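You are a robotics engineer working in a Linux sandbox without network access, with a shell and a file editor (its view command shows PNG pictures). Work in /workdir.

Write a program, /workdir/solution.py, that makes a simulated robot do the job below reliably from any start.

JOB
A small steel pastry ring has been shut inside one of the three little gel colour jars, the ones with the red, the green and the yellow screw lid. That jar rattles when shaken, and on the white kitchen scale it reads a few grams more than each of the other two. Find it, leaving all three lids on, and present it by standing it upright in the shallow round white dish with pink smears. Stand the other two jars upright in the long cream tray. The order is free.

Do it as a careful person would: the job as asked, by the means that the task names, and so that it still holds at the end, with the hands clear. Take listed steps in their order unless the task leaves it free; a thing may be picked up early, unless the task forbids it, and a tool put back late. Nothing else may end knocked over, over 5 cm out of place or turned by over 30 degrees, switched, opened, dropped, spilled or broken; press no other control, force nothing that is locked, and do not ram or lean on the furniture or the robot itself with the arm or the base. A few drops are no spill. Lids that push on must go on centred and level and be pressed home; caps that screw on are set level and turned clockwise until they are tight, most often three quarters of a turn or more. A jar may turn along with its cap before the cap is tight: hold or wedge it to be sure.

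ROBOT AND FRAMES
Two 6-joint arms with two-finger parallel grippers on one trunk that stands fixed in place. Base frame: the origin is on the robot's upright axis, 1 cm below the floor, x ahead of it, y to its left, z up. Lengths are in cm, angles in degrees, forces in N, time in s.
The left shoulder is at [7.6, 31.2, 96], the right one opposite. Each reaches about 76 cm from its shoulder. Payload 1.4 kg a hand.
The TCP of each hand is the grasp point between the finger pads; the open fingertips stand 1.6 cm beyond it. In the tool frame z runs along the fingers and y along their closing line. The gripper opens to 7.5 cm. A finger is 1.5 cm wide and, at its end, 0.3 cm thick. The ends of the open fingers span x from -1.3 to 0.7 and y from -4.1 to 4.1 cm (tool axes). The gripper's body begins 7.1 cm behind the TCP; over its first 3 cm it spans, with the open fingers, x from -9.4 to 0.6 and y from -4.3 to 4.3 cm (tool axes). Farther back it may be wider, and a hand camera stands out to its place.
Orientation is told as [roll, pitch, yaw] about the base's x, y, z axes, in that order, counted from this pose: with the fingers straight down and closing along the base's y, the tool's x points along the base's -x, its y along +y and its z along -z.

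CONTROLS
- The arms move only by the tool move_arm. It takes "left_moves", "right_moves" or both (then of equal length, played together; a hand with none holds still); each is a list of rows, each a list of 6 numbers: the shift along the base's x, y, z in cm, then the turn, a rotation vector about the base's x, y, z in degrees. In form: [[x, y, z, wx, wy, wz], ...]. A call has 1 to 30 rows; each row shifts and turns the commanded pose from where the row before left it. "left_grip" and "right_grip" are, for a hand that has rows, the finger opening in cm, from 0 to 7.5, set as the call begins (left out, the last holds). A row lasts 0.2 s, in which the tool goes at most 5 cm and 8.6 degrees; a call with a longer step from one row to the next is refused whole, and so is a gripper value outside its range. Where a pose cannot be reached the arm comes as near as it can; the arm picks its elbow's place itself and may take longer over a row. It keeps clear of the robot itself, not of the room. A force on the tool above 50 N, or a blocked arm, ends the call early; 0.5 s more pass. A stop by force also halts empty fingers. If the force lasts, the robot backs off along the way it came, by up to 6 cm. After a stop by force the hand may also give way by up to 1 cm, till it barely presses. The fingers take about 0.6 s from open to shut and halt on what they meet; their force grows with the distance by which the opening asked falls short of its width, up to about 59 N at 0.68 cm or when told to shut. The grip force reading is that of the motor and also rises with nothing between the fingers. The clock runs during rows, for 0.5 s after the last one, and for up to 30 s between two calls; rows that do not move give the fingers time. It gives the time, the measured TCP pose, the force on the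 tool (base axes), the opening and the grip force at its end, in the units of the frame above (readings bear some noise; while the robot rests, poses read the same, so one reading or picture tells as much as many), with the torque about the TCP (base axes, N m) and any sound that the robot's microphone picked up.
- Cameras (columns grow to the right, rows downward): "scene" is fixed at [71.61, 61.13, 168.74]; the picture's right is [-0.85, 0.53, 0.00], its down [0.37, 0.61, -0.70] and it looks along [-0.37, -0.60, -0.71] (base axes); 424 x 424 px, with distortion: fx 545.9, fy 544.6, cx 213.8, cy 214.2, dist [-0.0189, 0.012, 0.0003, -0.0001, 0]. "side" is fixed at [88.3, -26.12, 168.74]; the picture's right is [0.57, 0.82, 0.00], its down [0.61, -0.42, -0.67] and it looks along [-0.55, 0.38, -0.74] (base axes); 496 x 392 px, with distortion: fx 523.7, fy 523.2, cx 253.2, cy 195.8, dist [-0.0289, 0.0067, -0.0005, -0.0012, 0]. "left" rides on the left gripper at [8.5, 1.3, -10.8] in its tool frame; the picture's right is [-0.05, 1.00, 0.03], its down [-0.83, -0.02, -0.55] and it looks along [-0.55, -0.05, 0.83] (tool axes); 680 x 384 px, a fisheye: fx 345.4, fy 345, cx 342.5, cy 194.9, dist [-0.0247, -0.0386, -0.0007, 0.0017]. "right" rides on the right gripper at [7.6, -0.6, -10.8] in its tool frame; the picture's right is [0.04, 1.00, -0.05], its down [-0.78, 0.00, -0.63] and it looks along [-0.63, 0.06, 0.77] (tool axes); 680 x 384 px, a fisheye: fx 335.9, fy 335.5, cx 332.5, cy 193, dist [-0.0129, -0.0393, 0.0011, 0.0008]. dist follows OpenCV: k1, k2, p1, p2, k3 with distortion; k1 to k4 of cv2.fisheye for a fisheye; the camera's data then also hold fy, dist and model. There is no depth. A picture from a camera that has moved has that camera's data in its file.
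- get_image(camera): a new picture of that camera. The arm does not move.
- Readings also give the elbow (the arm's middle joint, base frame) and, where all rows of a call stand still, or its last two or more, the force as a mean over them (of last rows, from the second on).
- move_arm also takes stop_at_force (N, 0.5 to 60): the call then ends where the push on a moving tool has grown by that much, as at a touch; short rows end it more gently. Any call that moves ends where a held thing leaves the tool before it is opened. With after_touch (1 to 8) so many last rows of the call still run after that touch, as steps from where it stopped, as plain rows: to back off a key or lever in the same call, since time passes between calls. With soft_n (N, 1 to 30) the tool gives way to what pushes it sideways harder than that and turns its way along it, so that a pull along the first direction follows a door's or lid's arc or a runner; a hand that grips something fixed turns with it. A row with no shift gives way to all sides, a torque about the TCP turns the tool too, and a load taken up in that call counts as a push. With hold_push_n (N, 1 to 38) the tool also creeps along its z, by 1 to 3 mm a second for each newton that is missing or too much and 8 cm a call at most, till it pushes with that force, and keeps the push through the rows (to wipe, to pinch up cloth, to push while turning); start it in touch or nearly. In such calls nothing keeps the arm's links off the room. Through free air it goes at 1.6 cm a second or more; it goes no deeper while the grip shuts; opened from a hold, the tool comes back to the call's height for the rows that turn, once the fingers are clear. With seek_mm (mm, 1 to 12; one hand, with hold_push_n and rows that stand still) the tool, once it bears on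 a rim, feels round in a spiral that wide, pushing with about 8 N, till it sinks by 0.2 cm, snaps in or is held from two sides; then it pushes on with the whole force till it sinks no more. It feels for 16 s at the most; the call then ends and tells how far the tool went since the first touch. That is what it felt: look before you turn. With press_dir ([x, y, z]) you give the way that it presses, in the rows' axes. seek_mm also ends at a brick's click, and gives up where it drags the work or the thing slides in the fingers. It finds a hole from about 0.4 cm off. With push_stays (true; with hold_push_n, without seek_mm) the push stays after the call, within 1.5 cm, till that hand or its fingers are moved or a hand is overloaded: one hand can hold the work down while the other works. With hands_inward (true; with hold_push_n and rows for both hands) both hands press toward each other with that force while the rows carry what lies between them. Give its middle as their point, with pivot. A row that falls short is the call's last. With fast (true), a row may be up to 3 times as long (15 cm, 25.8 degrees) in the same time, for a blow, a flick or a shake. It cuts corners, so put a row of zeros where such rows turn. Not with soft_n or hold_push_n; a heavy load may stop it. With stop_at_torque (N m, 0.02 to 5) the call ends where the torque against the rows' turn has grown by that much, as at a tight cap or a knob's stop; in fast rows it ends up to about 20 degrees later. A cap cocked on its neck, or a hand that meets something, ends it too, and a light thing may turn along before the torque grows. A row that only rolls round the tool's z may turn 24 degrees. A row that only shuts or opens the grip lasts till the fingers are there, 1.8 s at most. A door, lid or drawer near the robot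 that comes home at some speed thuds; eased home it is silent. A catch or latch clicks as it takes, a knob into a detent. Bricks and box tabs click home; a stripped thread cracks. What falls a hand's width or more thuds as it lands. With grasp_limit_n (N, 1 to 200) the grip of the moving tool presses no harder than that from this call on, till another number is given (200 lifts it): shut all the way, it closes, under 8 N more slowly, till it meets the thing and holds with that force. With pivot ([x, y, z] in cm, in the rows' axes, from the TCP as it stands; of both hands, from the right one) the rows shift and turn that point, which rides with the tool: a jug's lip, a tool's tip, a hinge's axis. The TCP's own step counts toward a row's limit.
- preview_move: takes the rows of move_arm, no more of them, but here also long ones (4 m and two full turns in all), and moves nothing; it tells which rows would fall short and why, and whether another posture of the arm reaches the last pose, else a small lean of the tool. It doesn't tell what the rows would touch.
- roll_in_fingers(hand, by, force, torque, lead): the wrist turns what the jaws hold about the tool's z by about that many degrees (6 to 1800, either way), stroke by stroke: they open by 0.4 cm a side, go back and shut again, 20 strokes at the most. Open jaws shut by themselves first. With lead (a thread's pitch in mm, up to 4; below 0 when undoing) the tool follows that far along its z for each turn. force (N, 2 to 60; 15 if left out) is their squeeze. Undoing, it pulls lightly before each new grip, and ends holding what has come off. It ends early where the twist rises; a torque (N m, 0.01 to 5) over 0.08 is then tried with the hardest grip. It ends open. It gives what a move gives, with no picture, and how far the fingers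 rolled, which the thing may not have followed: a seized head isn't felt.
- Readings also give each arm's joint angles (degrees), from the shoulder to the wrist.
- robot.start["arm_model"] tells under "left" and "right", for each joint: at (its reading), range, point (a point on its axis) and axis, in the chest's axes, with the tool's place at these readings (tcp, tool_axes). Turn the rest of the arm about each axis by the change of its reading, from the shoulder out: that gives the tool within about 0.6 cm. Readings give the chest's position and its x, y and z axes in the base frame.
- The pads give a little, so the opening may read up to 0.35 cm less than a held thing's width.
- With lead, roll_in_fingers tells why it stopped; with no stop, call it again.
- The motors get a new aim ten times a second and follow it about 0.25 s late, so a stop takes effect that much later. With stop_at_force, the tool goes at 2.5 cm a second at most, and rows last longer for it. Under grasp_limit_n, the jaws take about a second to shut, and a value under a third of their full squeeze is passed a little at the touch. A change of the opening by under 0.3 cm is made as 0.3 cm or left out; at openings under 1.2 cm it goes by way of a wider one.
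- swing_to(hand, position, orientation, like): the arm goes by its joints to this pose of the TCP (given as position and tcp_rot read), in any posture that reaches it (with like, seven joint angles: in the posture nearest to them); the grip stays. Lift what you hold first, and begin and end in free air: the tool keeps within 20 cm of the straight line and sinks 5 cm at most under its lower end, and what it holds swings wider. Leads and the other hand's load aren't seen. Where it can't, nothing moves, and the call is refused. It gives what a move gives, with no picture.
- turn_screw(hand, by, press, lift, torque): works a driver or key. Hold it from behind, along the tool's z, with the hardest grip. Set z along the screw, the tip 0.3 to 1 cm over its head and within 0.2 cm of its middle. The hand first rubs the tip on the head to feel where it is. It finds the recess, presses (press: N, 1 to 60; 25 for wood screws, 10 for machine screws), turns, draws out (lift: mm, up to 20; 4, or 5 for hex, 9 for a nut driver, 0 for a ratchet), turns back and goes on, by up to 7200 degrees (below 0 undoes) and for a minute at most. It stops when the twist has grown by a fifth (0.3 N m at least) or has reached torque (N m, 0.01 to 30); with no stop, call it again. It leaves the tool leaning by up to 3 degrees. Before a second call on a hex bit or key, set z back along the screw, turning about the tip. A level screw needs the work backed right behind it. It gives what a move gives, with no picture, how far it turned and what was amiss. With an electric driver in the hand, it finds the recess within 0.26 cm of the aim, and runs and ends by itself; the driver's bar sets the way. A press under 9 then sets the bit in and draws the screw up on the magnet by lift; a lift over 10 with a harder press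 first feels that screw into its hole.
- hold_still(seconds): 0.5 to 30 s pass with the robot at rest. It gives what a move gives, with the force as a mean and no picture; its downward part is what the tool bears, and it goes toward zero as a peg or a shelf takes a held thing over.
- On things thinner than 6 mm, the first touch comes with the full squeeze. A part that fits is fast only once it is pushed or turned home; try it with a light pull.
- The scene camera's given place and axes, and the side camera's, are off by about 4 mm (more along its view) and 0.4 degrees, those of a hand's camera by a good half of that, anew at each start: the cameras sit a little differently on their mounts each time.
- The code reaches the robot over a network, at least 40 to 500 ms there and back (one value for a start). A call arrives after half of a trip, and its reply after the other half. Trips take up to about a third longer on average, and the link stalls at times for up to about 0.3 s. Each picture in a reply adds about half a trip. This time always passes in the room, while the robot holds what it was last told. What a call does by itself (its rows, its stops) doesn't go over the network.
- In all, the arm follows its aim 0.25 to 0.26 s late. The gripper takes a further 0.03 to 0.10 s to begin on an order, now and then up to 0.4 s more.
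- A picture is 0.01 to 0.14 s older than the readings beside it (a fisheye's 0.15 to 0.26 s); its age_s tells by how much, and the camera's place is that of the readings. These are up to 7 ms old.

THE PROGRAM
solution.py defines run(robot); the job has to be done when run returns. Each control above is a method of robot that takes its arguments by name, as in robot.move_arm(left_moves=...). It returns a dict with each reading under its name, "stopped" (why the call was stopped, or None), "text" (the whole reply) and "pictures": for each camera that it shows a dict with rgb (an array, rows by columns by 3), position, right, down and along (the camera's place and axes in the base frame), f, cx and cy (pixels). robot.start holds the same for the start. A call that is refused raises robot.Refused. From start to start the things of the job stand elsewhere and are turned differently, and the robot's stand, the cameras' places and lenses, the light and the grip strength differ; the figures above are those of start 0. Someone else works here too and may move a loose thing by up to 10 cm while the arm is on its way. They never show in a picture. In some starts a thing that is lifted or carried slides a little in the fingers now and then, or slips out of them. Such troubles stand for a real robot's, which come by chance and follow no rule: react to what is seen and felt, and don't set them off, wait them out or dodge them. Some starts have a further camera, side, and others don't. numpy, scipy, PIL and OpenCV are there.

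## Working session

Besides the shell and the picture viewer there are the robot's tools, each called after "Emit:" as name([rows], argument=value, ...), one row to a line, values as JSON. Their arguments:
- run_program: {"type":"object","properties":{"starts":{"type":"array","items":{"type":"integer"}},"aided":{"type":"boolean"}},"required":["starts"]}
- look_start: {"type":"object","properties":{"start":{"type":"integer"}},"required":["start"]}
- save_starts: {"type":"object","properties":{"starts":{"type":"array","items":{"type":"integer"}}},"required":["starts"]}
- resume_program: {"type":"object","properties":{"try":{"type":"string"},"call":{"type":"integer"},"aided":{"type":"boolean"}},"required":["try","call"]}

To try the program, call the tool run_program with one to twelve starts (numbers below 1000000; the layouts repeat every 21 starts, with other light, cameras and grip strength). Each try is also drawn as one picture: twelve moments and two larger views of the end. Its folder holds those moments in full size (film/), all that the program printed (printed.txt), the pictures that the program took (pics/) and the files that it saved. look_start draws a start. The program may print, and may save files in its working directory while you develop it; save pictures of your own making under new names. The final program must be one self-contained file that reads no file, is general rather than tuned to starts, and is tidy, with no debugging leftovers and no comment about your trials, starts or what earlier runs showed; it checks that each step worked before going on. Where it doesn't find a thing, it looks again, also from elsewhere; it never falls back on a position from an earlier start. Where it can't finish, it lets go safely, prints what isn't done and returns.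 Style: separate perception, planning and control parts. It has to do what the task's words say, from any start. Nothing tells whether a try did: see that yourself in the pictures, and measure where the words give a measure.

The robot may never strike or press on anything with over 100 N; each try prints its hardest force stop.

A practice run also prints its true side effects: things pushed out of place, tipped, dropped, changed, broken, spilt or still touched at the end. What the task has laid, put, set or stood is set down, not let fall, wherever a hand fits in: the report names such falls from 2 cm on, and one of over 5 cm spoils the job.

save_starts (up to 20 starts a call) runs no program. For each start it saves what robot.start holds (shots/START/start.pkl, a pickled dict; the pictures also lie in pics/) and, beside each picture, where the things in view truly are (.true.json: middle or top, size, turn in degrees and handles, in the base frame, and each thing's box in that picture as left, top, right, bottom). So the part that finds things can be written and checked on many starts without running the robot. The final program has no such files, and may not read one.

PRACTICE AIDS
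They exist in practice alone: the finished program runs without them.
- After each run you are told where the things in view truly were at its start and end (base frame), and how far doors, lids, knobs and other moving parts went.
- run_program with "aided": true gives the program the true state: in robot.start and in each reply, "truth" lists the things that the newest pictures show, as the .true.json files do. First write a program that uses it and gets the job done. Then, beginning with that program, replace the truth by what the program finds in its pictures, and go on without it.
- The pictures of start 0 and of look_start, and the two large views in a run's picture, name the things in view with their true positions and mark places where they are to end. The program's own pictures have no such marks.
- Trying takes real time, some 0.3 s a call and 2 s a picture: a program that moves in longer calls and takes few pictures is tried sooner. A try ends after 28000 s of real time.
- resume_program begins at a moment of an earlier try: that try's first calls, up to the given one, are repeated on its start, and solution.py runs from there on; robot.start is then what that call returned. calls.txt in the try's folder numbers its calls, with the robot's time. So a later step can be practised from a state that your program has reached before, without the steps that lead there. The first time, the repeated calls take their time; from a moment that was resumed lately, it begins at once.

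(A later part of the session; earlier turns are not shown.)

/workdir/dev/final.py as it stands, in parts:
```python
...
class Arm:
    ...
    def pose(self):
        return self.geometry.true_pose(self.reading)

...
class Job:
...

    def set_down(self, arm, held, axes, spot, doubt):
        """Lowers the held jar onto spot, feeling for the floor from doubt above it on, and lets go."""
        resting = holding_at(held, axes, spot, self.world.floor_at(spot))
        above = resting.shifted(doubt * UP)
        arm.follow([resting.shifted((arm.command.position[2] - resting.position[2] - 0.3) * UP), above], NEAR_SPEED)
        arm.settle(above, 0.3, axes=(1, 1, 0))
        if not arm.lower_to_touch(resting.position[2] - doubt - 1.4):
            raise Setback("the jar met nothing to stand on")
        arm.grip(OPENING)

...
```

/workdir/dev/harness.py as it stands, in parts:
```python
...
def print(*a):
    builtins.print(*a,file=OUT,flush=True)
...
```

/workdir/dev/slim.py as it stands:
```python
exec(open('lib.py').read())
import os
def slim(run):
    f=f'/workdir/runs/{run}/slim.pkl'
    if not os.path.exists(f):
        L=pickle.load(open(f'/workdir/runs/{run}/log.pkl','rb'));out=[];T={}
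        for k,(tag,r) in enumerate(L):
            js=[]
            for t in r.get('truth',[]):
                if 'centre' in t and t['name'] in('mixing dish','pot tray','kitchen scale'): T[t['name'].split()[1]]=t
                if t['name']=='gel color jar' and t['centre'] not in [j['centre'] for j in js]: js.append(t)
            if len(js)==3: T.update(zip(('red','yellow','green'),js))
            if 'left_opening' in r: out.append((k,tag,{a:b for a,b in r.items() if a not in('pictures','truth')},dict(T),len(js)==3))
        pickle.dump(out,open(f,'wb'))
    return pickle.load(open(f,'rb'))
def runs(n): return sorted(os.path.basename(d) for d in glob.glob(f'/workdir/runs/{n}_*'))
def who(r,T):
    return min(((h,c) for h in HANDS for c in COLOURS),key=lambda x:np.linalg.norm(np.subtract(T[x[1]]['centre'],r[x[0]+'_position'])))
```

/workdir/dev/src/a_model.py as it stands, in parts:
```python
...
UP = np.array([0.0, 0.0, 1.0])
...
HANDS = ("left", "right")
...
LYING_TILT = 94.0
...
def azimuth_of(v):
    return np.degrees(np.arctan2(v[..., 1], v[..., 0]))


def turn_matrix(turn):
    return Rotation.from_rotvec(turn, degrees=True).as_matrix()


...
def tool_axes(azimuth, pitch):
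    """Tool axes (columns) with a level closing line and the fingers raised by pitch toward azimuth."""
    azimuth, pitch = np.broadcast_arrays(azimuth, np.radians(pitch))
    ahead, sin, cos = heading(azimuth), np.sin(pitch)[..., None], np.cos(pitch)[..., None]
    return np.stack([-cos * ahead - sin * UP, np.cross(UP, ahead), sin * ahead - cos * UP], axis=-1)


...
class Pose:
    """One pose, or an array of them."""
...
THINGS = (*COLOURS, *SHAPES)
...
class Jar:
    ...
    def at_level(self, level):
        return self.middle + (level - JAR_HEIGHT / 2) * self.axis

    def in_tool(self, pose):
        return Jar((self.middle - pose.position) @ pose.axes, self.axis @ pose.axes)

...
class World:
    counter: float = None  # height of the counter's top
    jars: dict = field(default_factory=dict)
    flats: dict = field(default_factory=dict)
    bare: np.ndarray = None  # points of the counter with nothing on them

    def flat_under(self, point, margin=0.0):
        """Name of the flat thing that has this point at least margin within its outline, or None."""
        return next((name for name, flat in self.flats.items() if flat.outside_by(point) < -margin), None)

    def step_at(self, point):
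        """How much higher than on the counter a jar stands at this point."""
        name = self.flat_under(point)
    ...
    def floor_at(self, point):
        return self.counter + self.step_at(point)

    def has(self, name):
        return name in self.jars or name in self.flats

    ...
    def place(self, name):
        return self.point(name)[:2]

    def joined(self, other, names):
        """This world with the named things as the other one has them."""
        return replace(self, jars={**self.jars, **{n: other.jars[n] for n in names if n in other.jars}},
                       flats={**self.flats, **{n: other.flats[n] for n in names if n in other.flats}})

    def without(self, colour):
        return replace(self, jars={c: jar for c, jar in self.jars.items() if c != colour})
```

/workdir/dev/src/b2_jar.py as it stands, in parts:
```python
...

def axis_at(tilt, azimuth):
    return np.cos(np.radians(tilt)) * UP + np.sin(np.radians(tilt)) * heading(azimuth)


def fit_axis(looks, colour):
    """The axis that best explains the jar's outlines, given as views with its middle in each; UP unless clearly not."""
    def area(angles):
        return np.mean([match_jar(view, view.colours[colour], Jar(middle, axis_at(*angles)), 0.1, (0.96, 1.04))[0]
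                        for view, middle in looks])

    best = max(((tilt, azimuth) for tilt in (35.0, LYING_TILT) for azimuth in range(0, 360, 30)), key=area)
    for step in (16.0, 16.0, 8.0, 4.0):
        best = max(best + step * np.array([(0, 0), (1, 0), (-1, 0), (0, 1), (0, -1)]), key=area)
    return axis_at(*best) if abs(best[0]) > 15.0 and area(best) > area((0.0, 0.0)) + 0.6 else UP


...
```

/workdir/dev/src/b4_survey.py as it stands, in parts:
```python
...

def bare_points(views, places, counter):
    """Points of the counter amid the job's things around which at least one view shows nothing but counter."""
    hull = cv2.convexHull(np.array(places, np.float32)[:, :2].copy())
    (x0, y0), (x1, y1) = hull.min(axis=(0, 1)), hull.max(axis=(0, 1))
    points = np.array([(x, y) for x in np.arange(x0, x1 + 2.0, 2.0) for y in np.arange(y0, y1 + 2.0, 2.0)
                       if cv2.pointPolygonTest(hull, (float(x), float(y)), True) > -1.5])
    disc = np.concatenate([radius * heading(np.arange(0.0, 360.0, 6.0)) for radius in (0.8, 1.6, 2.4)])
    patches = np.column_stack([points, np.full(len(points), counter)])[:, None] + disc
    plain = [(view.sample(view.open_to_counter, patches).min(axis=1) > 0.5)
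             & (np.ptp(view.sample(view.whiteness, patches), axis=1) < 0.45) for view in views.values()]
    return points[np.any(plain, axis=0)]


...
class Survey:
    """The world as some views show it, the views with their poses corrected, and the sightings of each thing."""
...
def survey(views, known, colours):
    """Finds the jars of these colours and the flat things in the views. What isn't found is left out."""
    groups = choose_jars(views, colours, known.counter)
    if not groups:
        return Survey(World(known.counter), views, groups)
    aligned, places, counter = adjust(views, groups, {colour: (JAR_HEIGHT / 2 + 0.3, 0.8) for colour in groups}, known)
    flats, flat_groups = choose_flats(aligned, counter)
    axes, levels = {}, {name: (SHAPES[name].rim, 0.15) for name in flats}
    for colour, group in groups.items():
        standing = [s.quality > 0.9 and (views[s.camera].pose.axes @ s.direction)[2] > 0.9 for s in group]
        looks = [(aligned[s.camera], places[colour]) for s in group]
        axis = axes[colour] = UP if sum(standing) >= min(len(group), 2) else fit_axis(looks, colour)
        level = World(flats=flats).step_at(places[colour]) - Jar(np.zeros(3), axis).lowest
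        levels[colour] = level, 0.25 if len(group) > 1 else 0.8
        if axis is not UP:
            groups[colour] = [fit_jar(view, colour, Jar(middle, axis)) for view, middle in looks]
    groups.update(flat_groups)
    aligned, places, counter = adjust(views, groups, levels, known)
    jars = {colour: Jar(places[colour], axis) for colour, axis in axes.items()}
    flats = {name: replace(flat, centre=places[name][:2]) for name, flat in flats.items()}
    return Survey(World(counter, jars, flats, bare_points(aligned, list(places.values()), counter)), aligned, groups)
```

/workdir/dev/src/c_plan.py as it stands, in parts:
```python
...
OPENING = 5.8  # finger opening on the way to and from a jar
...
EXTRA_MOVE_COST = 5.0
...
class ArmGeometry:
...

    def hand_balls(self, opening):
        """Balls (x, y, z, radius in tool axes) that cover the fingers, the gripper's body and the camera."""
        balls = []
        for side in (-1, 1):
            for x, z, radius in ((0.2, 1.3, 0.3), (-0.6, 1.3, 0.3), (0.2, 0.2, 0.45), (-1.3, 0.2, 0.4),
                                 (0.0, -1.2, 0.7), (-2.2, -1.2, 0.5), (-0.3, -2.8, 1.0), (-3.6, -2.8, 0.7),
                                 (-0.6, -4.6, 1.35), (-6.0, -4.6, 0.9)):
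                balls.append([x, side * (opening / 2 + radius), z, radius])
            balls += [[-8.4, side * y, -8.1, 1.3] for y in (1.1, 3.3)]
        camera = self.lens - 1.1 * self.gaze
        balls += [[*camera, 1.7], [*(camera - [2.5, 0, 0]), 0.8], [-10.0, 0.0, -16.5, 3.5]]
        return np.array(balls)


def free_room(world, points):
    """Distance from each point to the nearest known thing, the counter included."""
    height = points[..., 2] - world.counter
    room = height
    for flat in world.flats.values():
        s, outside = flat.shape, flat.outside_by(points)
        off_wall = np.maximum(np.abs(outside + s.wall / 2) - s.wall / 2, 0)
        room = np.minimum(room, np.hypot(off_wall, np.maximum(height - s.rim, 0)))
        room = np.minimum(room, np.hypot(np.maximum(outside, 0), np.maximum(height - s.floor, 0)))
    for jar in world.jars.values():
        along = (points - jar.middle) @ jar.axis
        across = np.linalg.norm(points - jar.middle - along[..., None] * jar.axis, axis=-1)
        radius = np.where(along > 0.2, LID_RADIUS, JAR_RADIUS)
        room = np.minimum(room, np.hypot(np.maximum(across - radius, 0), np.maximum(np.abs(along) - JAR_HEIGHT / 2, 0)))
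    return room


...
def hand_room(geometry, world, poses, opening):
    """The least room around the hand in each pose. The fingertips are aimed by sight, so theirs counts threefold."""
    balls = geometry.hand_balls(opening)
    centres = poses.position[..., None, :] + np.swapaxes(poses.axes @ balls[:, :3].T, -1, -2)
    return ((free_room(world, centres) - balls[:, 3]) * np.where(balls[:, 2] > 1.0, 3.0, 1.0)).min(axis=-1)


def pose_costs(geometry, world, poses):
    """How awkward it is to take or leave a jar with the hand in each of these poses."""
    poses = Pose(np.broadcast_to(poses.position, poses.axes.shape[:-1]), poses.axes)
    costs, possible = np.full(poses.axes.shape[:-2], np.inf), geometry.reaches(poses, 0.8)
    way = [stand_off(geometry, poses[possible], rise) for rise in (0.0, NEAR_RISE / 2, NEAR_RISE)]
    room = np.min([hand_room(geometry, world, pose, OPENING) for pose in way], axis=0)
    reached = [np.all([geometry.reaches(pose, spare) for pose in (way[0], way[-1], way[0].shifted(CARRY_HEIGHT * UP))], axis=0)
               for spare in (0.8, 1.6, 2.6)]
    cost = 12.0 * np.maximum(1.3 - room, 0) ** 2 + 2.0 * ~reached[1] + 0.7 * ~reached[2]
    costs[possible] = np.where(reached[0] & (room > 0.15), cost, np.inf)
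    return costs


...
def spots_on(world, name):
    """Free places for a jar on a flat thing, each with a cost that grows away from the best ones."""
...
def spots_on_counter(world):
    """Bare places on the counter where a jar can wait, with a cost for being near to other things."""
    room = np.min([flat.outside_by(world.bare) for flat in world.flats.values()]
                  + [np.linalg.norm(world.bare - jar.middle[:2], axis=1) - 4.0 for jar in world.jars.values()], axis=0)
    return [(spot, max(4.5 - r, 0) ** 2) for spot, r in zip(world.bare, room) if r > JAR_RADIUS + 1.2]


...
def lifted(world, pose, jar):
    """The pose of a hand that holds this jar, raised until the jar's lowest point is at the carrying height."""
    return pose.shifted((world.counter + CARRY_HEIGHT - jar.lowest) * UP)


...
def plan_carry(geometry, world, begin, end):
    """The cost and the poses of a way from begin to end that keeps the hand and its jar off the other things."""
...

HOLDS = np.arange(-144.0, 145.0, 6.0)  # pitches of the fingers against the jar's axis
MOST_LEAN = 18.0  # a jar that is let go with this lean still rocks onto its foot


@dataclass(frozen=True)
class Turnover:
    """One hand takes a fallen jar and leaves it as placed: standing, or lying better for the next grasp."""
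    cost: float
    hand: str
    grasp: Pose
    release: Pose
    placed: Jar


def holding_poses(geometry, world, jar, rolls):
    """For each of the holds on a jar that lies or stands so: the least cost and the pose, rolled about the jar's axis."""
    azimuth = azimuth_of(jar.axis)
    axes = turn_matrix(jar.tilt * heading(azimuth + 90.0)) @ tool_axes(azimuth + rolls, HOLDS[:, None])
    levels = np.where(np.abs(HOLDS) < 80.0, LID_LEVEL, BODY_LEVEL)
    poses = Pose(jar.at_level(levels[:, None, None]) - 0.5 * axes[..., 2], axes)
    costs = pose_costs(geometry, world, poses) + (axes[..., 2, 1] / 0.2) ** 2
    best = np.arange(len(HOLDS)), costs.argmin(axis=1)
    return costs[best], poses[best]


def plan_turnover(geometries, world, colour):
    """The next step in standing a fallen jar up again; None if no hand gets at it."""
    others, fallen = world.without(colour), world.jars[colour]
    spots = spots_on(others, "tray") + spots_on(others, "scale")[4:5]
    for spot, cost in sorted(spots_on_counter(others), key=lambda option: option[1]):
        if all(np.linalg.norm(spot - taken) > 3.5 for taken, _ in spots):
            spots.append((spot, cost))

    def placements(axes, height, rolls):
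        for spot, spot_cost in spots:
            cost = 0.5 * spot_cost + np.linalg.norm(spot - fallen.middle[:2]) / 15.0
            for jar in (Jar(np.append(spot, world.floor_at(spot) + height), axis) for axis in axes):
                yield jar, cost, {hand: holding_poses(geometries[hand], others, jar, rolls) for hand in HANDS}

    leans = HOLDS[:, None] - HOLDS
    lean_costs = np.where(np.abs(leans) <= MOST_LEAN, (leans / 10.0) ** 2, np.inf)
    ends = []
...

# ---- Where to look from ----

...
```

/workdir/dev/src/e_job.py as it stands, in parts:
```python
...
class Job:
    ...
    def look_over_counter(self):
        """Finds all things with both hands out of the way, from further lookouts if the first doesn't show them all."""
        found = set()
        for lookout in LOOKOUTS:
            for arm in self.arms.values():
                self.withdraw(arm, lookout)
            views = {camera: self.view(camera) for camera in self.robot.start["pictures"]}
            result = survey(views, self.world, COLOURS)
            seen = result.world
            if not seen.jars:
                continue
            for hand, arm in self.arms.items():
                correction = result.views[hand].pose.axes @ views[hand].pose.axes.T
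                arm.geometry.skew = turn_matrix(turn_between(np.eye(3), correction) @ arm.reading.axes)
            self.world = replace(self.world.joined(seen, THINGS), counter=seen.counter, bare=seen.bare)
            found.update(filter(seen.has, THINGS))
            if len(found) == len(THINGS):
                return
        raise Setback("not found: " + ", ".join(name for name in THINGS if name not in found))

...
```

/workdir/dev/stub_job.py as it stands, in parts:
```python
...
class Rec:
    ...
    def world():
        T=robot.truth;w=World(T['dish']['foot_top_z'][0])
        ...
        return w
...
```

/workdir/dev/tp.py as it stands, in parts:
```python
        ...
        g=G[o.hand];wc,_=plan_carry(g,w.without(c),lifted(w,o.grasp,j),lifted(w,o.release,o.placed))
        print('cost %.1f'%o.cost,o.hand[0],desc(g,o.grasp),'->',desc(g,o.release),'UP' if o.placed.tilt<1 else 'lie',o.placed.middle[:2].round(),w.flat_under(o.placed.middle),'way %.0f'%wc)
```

```bash
cd /workdir/dev; grep -h "touch" ../runs/016_*/out.txt | awk '$4=="green"' | grep dish | cut -c1-90; grep -A9 "plan green dish" ../runs/016_start40/out.txt | tail -11; cat > a6.py <<'E'
exec(open('slim.py').read())
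for run in runs('016'):
    out=[];prev=None
    for k,tag,r,T,ok in slim(run):
        h,c=who(r,T);d=np.subtract(T[c]['centre'],T['dish']['centre'])
        if tag.endswith('set_down') and np.linalg.norm(d[:2])<3:
            if not out: out.append(prev)
            out.append('(%.1f %.1f %.1f)'%(d[0],d[1],d[2]-1.75))
        prev='(%.1f %.1f %.1f)'%(d[0],d[1],d[2]-1.75)
    print(run[-2:],' '.join(out))
E
python3 a6.py
```

```text
   touch True -0.0 green [38.1, -13.4] dish [-0.2  0.7] foot 0.4 tilt 0 2.89
   touch True 0.1 green [43.7, -11.3] dish [ 0.5 -0.1] foot 0.4 tilt 1 2.89
   touch True -0.3 green [44.4, -3.5] dish [-0.1 -0.1] foot 0.4 tilt 1 2.92
   touch True -0.0 green [41.2, -8.5] dish [0.2 0.2] foot 0.4 tilt 0 2.92
   touch True -0.4 green [40.8, -6.3] dish [0.6 0.7] foot 0.4 tilt 1 2.9
   touch True 0.0 green [54.6, 2.6] dish [ 2.  -9.8] foot 0.0 tilt 1 2.86
   touch True 0.0 green [52.2, -7.2] dish [0.2 0.1] foot 0.4 tilt 0 2.81
   touch True 0.1 green [37.6, -11.6] dish [0.4 0.4] foot 0.3 tilt 0 2.91
   touch True 0.1 green [41.9, -1.2] dish [ 0.5 -0.3] foot 0.4 tilt 1 2.89
   touch True 0.0 green [46.3, -5.7] dish [0.7 0.3] foot 0.4 tilt 1 2.9
   touch True 0.5 green [58.6, -6.7] dish [6.4 6.6] foot 0.0 tilt 1 2.87
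   touch True -0.1 green [48.9, -10.3] dish [-1.2 -0.4] foot 0.4 tilt 2 2.81
   touch True 0.1 green [46.7, -10.2] dish [-0.2  0.3] foot 0.4 tilt 1 2.93
   touch True 0.1 green [45.1, -7.5] dish [-0.1 -0.3] foot 0.4 tilt 1 2.89
   #299 aim 0.59 [-0.1  0.1  0.8]
  plan green dish right dish [ 50.5 -10.2] cost 0.1 pitch 20
   #301 aim 0.39 [-0.3 -0.2  0.6]
   #304 aim 0.42 [-0.1 -0.2  0.2]
   hang [-0.1  0.2 -0.1]  2.83 foot 4.0 tilt 0
   hang [ 0.1 -0.  -0. ]  2.81 foot 4.5 tilt 1
   #319 aimflat True [0.9 0.7 0.1]
   touch True -0.1 green [48.9, -10.3] dish [-1.2 -0.4] foot 0.4 tilt 2 2.81
419.9 #332 survey dz -0.4 common [0.5 0.1] rel [0.2 0.1 0.2 0.2 0.3 0.1] tilts [] bare 7
Done: the green jar stands in the dish, the other two in the tray.
real time 693 calls 332
23 (-0.2 -0.1 3.4) (-0.7 -0.5 1.2) (-0.7 -0.5 0.9) (-0.7 -0.5 0.6) (-0.6 -0.5 0.2) (-0.6 -0.5 -0.1) (-0.7 -0.4 -0.1) (-0.6 -0.4 -0.1) (-0.6 -0.4 -0.1) (-0.6 -0.4 -0.1)
25 (-0.5 0.7 3.7) (-0.5 0.3 0.7) (-0.5 0.1 0.3) (-0.5 0.1 0.0) (-0.5 0.1 0.0) (-0.5 0.1 0.0) (-0.5 0.2 0.0) (-0.5 0.1 0.0)
28 (-0.3 -0.9 3.3) (-0.9 -0.5 0.9) (-0.5 -0.2 0.9) (-0.4 -0.2 0.9) (-0.4 -0.2 0.6) (-0.4 -0.2 0.3) (-0.3 -0.1 0.3) (-0.3 -0.1 0.0) (-0.2 -0.1 0.0) (-0.1 -0.1 0.0) (-0.1 -0.1 0.0) (-0.1 -0.1 -0.1)
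34 (0.1 0.1 3.8) (-0.3 -0.3 0.9) (-0.3 -0.3 0.5) (-0.4 -0.4 0.2) (-0.3 -0.3 0.0) (-0.2 -0.2 0.0) (-0.2 -0.2 0.0) (-0.2 -0.2 0.0)
35 (-0.1 0.4 3.7) (-0.6 0.7 0.8) (-0.6 0.7 0.5) (-0.6 0.7 0.2) (-0.4 0.5 0.0) (-0.4 0.6 -0.0) (-0.6 0.7 0.0) (-0.6 0.7 -0.0)
36 (-0.1 -0.4 3.4) (-0.7 -0.3 0.2) (-0.4 -0.1 0.2) (-0.4 -0.1 0.1) (-0.2 0.0 0.1) (-0.2 0.0 0.1) (-0.2 0.0 0.1)
37 (-0.3 0.0 3.6) (-0.6 -0.1 1.0) (-0.6 -0.1 0.7) (-0.6 -0.1 0.4) (-0.5 -0.1 0.1) (-0.5 -0.1 0.1) (-0.5 -0.1 0.1) (-0.5 -0.1 0.1) (-0.5 -0.1 0.1)
38 (0.3 -1.2 3.7) (-0.6 -0.3 0.3) (-0.6 -0.3 0.2) (-0.5 -0.3 0.0) (-0.5 -0.3 0.0) (-0.5 -0.3 0.0) (-0.5 -0.3 0.0)
39 (-0.1 -0.7 3.5) (-0.8 -0.1 0.5) (-0.8 -0.1 0.0) (-0.7 0.0 0.0) (-0.7 0.0 0.0) (-0.8 0.0 0.0) (-0.8 -0.1 -0.0)
40 (0.5 0.2 4.2) (-1.2 -0.5 0.6) (-1.4 0.1 0.6) (-1.4 0.1 0.2) (-1.3 0.1 0.2) (-1.3 0.1 0.1) (-1.3 0.1 0.1) (-1.3 0.1 0.2) (-1.4 0.1 0.1)
41 (-0.5 0.0 3.4) (-0.8 -0.1 0.5) (-0.4 -0.1 0.4) (-0.3 -0.1 0.2) (-0.3 -0.1 0.0) (-0.3 -0.1 0.0) (-0.3 -0.1 0.0) (-0.3 -0.1 -0.0)
45 (-0.2 -1.3 3.4) (-0.9 -0.7 0.4) (-0.4 -0.3 0.5) (-0.2 -0.1 0.4) (-0.2 -0.2 0.0) (-0.2 -0.2 0.0) (-0.2 -0.2 0.0) (-0.2 -0.2 0.0) (-0.3 -0.2 0.0)
```

```bash
cd /workdir/dev; python3 - <<'E'
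s=open('src/c_plan.py').read()
s=s.replace(s[s.index("    def hand_balls("):s.index("def free_room(")],'''    def hand_balls(self):
        """Balls that cover the shut hand and its camera: x, y, z in tool axes, radius, and the side a finger opens to."""
        finger = ((0.2, 1.3, 0.3), (-0.6, 1.3, 0.3), (0.2, 0.2, 0.45), (-1.3, 0.2, 0.4), (0.0, -1.2, 0.7),
                  (-2.2, -1.2, 0.5), (-0.3, -2.8, 1.0), (-3.6, -2.8, 0.7), (-0.6, -4.6, 1.35), (-6.0, -4.6, 0.9))
        balls = [[x, side * radius, z, radius, side] for side in (-1, 1) for x, z, radius in finger]
        balls += [[-8.4, y, -8.1, 1.3, 0] for y in (-3.3, -1.1, 1.1, 3.3)]
        camera = self.lens - 1.1 * self.gaze
        return np.array(balls + [[*camera, 1.7, 0], [*(camera - [2.5, 0, 0]), 0.8, 0], [-10.0, 0.0, -16.5, 3.5, 0]])


''')
s=s.replace('''    balls = geometry.hand_balls(opening)
    centres = poses.position[..., None, :] + np.swapaxes(poses.axes @ balls[:, :3].T, -1, -2)
''','''    balls = geometry.hand_balls()
    opened = balls[:, :3] + np.multiply.outer(opening, np.outer(balls[:, 4], [0.0, 0.5, 0.0]))
    centres = poses.position[..., None, :] + opened @ np.swapaxes(poses.axes, -1, -2)
''')
s=s.replace("def pose_costs(geometry, world, poses):","def pose_costs(geometry, world, poses, opening=OPENING):")
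s=s.replace("    room = np.min([hand_room(geometry, world, pose, OPENING) for pose in way], axis=0)","    opening = np.broadcast_to(opening, possible.shape)[possible]\n    room = np.min([hand_room(geometry, world, pose, opening) for pose in way], axis=0)")
s=s.replace(s[s.index("HOLDS = np.arange("):s.index("# ---- Where to look from")],'''MOST_LEAN = 18.0  # a jar that is let go with this lean still rocks onto its foot
FINGERTIP = np.array([0.2, 0.0, 1.3])


@dataclass(frozen=True)
class Holds:
    """Ways to hold a jar that lies with its middle at the origin and its lid toward x."""
    poses: Pose
    openings: np.ndarray
    costs: np.ndarray
    lean_costs: np.ndarray  # of standing a jar up that is held by one hold (row) as if it were by another (column)


def make_holds():
    """Holds by the lid, by the body and by the two ends, which get shallower as the fingers point farther ahead."""
    lying, rows = Jar(np.zeros(3), axis_at(LYING_TILT, 0.0)), []
    kinds = (  # hand's azimuth, its pitches, fingertips' level and their heights over the axis, opening, cost
        (0.0, (-74, -13), 3.4, (-0.65, 0.0), 5.2, 0.0), (180.0, (14, 75), 3.4, (-0.65, 0.0), 5.2, 0.0),
        (0.0, (-74, 63), 0.9, (-0.8, 0.1), 5.4, 1.0), (180.0, (-42, 75), 0.8, (-0.8, 0.1), 5.4, 1.0),
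        (90.0, (-42, 63), 2.25, (-0.3, 0.9), 6.4, 2.0), (-90.0, (-42, 63), 2.25, (-0.3, 0.9), 6.4, 2.0))
    for kind, (azimuth, pitches, level, heights, opening, cost) in enumerate(kinds):
        for pitch in np.arange(*pitches, 4.0):
            axes, height = tool_axes(azimuth, pitch), np.interp(pitch, (44.0, 60.0), heights)
            position = lying.at_level(level) + height * UP - axes @ FINGERTIP
            rows.append((position, axes, opening, cost + ((height - heights[0]) / 0.35) ** 2, kind, pitch))
    positions, axes, openings, costs, kind, pitch = map(np.array, zip(*rows))
    leans = np.abs(pitch[:, None] - pitch)
    lean_costs = np.where((kind[:, None] == kind) & (leans <= MOST_LEAN), (leans / 10.0) ** 2, np.inf)
    return Holds(Pose(positions, axes), openings, costs, lean_costs)


HOLDS = make_holds()


@dataclass(frozen=True)
class Turnover:
    """One hand takes a fallen jar and leaves it as placed: standing, or lying better for the next grasp."""
    cost: float
    hand: str
    opening: float
    grasp: Pose
    held: Jar  # in tool axes
    release: Pose
    placed: Jar


def holding_poses(geometry, world, jar, rolls):
    """For each hold on a jar that lies or stands so: the least cost of the rolls about its axis, and that pose."""
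    angles = [(azimuth_of(jar.axis), jar.tilt, roll) for roll in rolls]
    turns = Rotation.from_euler("ZYZ", angles, degrees=True).as_matrix() @ turn_matrix([0.0, -LYING_TILT, 0.0])
    poses = Pose(jar.middle + np.einsum("rij,hj->hri", turns, HOLDS.poses.position), turns @ HOLDS.poses.axes[:, None])
    costs = pose_costs(geometry, world, poses, HOLDS.openings[:, None]) + (poses.axes[..., 2, 1] / 0.2) ** 2
    best = np.arange(len(costs)), costs.argmin(axis=1)
    return costs[best], poses[best]


def resting_places(geometries, world, near):
    """Where and how a hand may leave a fallen jar: the hand, each hold's cost till the jar stands, its pose, the jar."""
    spots = spots_on(world, "tray") + [(spot, cost) for spot, cost in spots_on(world, "scale") if cost == 0.0]
    for spot, cost in sorted(spots_on_counter(world), key=lambda option: option[1]):
        if all(np.linalg.norm(spot - taken) > 3.5 for taken, _ in spots):
            spots.append((spot, cost))

    def placements(axes, rolls):
        for spot, spot_cost in spots:
            cost = 0.5 * spot_cost + np.linalg.norm(spot - near) / 15.0
            for axis in axes:
                jar = Jar(np.append(spot, world.floor_at(spot) - Jar(np.zeros(3), axis).lowest), axis)
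                yield jar, cost, {hand: holding_poses(geometries[hand], world, jar, rolls) for hand in HANDS}

    places = []
    for jar, cost, holds in placements([UP], np.arange(0.0, 360.0, 15.0)):
        for hand, (costs, poses) in holds.items():
            leaning = HOLDS.lean_costs + costs
            places.append((hand, HOLDS.costs + cost + leaning.min(axis=1), poses[leaning.argmin(axis=1)], jar))
    to_stand = {hand: np.min([place[1] for place in places if place[0] == hand], axis=0, initial=np.inf) for hand in HANDS}
    for jar, cost, holds in placements([axis_at(LYING_TILT, azimuth) for azimuth in range(0, 360, 20)], [0.0]):
        cost += EXTRA_MOVE_COST + min((holds[hand][0] + to_stand[hand]).min() for hand in HANDS)
        places += [(hand, HOLDS.costs + cost + costs, poses, jar) for hand, (costs, poses) in holds.items()]
    return places


def plan_turnover(geometries, world, colour):
    """The next step in standing a fallen jar up again; None if no hand gets at it."""
    others, fallen, options = world.without(colour), world.jars[colour], []
    places = resting_places(geometries, others, world.place(colour))
    rolls = (0.0, -10.0, 10.0) if fallen.tilt > 80.0 else np.arange(0.0, 360.0, 10.0)
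    for askew in (0.0, -12.0, 12.0, -24.0, 24.0):  # the closing fingers turn the jar straight
        jar = Jar(fallen.middle, turn_matrix(askew * UP) @ fallen.axis)
        grasps = {hand: holding_poses(geometries[hand], others, jar, rolls) for hand in HANDS}
        for hand, costs, poses, placed in places:
            total = grasps[hand][0] + costs + (askew / 10.0) ** 2
            k = total.argmin()
            if np.isfinite(total[k]):
                grasp = grasps[hand][1][k]
                options.append(Turnover(total[k], hand, HOLDS.openings[k], grasp, jar.in_tool(grasp), poses[k], placed))

    def cost_with_way(option):
        way_cost, _ = plan_carry(geometries[option.hand], others, lifted(world, option.grasp, fallen),
                                 lifted(world, option.release, option.placed))
        return option.cost + 0.1 * way_cost

    return min(sorted(options, key=lambda option: option.cost)[:15], key=cost_with_way, default=None)


''')
open('src/c_plan.py','w').write(s)

s=open('src/b2_jar.py').read()
ax=s[s.index("def axis_at("):s.index("def fit_axis(")]
s=s.replace(ax,'');open('src/b2_jar.py','w').write(s)
s=open('src/a_model.py').read()
s=s.replace("def turn_matrix(",ax+"def turn_matrix(")
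s=s.replace("    bare: np.ndarray = None  # points of the counter with nothing on them","    area: np.ndarray = ()  # corners of the part of the counter in which the things have been seen\n    bare: np.ndarray = None  # points in that area with nothing on them")
open('src/a_model.py','w').write(s)
s=open('src/b4_survey.py').read()
s=s.replace('''def bare_points(views, places, counter):
    """Points of the counter amid the job's things around which at least one view shows nothing but counter."""
    hull = cv2.convexHull(np.array(places, np.float32)[:, :2].copy())
    (x0, y0), (x1, y1) = hull.min(axis=(0, 1)), hull.max(axis=(0, 1))''','''def bare_points(views, area, counter):
    """Points in an area of the counter around which at least one view shows nothing but counter."""
    (x0, y0), (x1, y1) = area.min(axis=0), area.max(axis=0)''').replace("pointPolygonTest(hull,","pointPolygonTest(area,")
s=s.replace("    return Survey(World(counter, jars, flats, bare_points(aligned, list(places.values()), counter)), aligned, groups)",
"    area = cv2.convexHull(np.array([*known.area, *(place[:2] for place in places.values())], np.float32))[:, 0]\n    return Survey(World(counter, jars, flats, area, bare_points(aligned, area, counter)), aligned, groups)")
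open('src/b4_survey.py','w').write(s)
s=open('src/e_job.py').read()
s=s.replace("self.world = replace(self.world.joined(seen, THINGS), counter=seen.counter, bare=seen.bare)","self.world = seen.joined(self.world, [name for name in THINGS if not seen.has(name)])")
open('src/e_job.py','w').write(s)
s=open('tp.py').read()
s=s.replace("print('cost %.1f'%o.cost,","print('cost %.1f'%o.cost,o.opening,")
open('tp.py','w').write(s)
E
export OMP_NUM_THREADS=1 OPENBLAS_NUM_THREADS=1; timeout 570 python3 tp.py 2 5 > o1 & timeout 570 python3 tp.py 3 5 > o2; wait; cat o1 o2 | wc -l; grep -h NONE o1 o2 | sort; cat o1 o2 | grep -E 'cost [2-9][0-9]' | sort; head -5 o1
```

```text
210
15 [ 68. -17.] scale az   25 2.0s NONE
03 [54.  8.] None az  -51 3.1s cost 20.8 5.4 l sw   -2 p  46 yz -0.17 -> sw  -74 p  46 yz 0.00 lie [46.  8.] tray way 7
21 [ 55. -12.] scale az -144 3.8s cost 0.5 5.2 r sw   16 p  42 yz 0.00 -> sw -117 p -52 yz -0.00 UP [ 53. -20.] scale way 8
21 [ 53. -16.] scale az -123 3.7s cost 0.3 5.2 r sw   41 p  42 yz -0.00 -> sw -117 p -52 yz -0.00 UP [ 53. -20.] scale way 4
21 [53. 16.] None az  152 3.6s cost 0.2 5.2 l sw  -12 p  46 yz -0.00 -> sw  106 p -48 yz -0.00 UP [50. 16.] None way 3
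21 [38. 17.] tray az   67 3.6s cost 1.7 5.2 l sw  -81 p  46 yz 0.00 -> sw -124 p -48 yz -0.00 UP [40. 14.] tray way 7
21 [ 45. -18.] scale az   38 3.5s cost 8.0 6.4 r sw  -70 p  22 yz -0.00 -> sw   38 p  22 yz -0.00 lie [ 53. -20.] scale way 25
```

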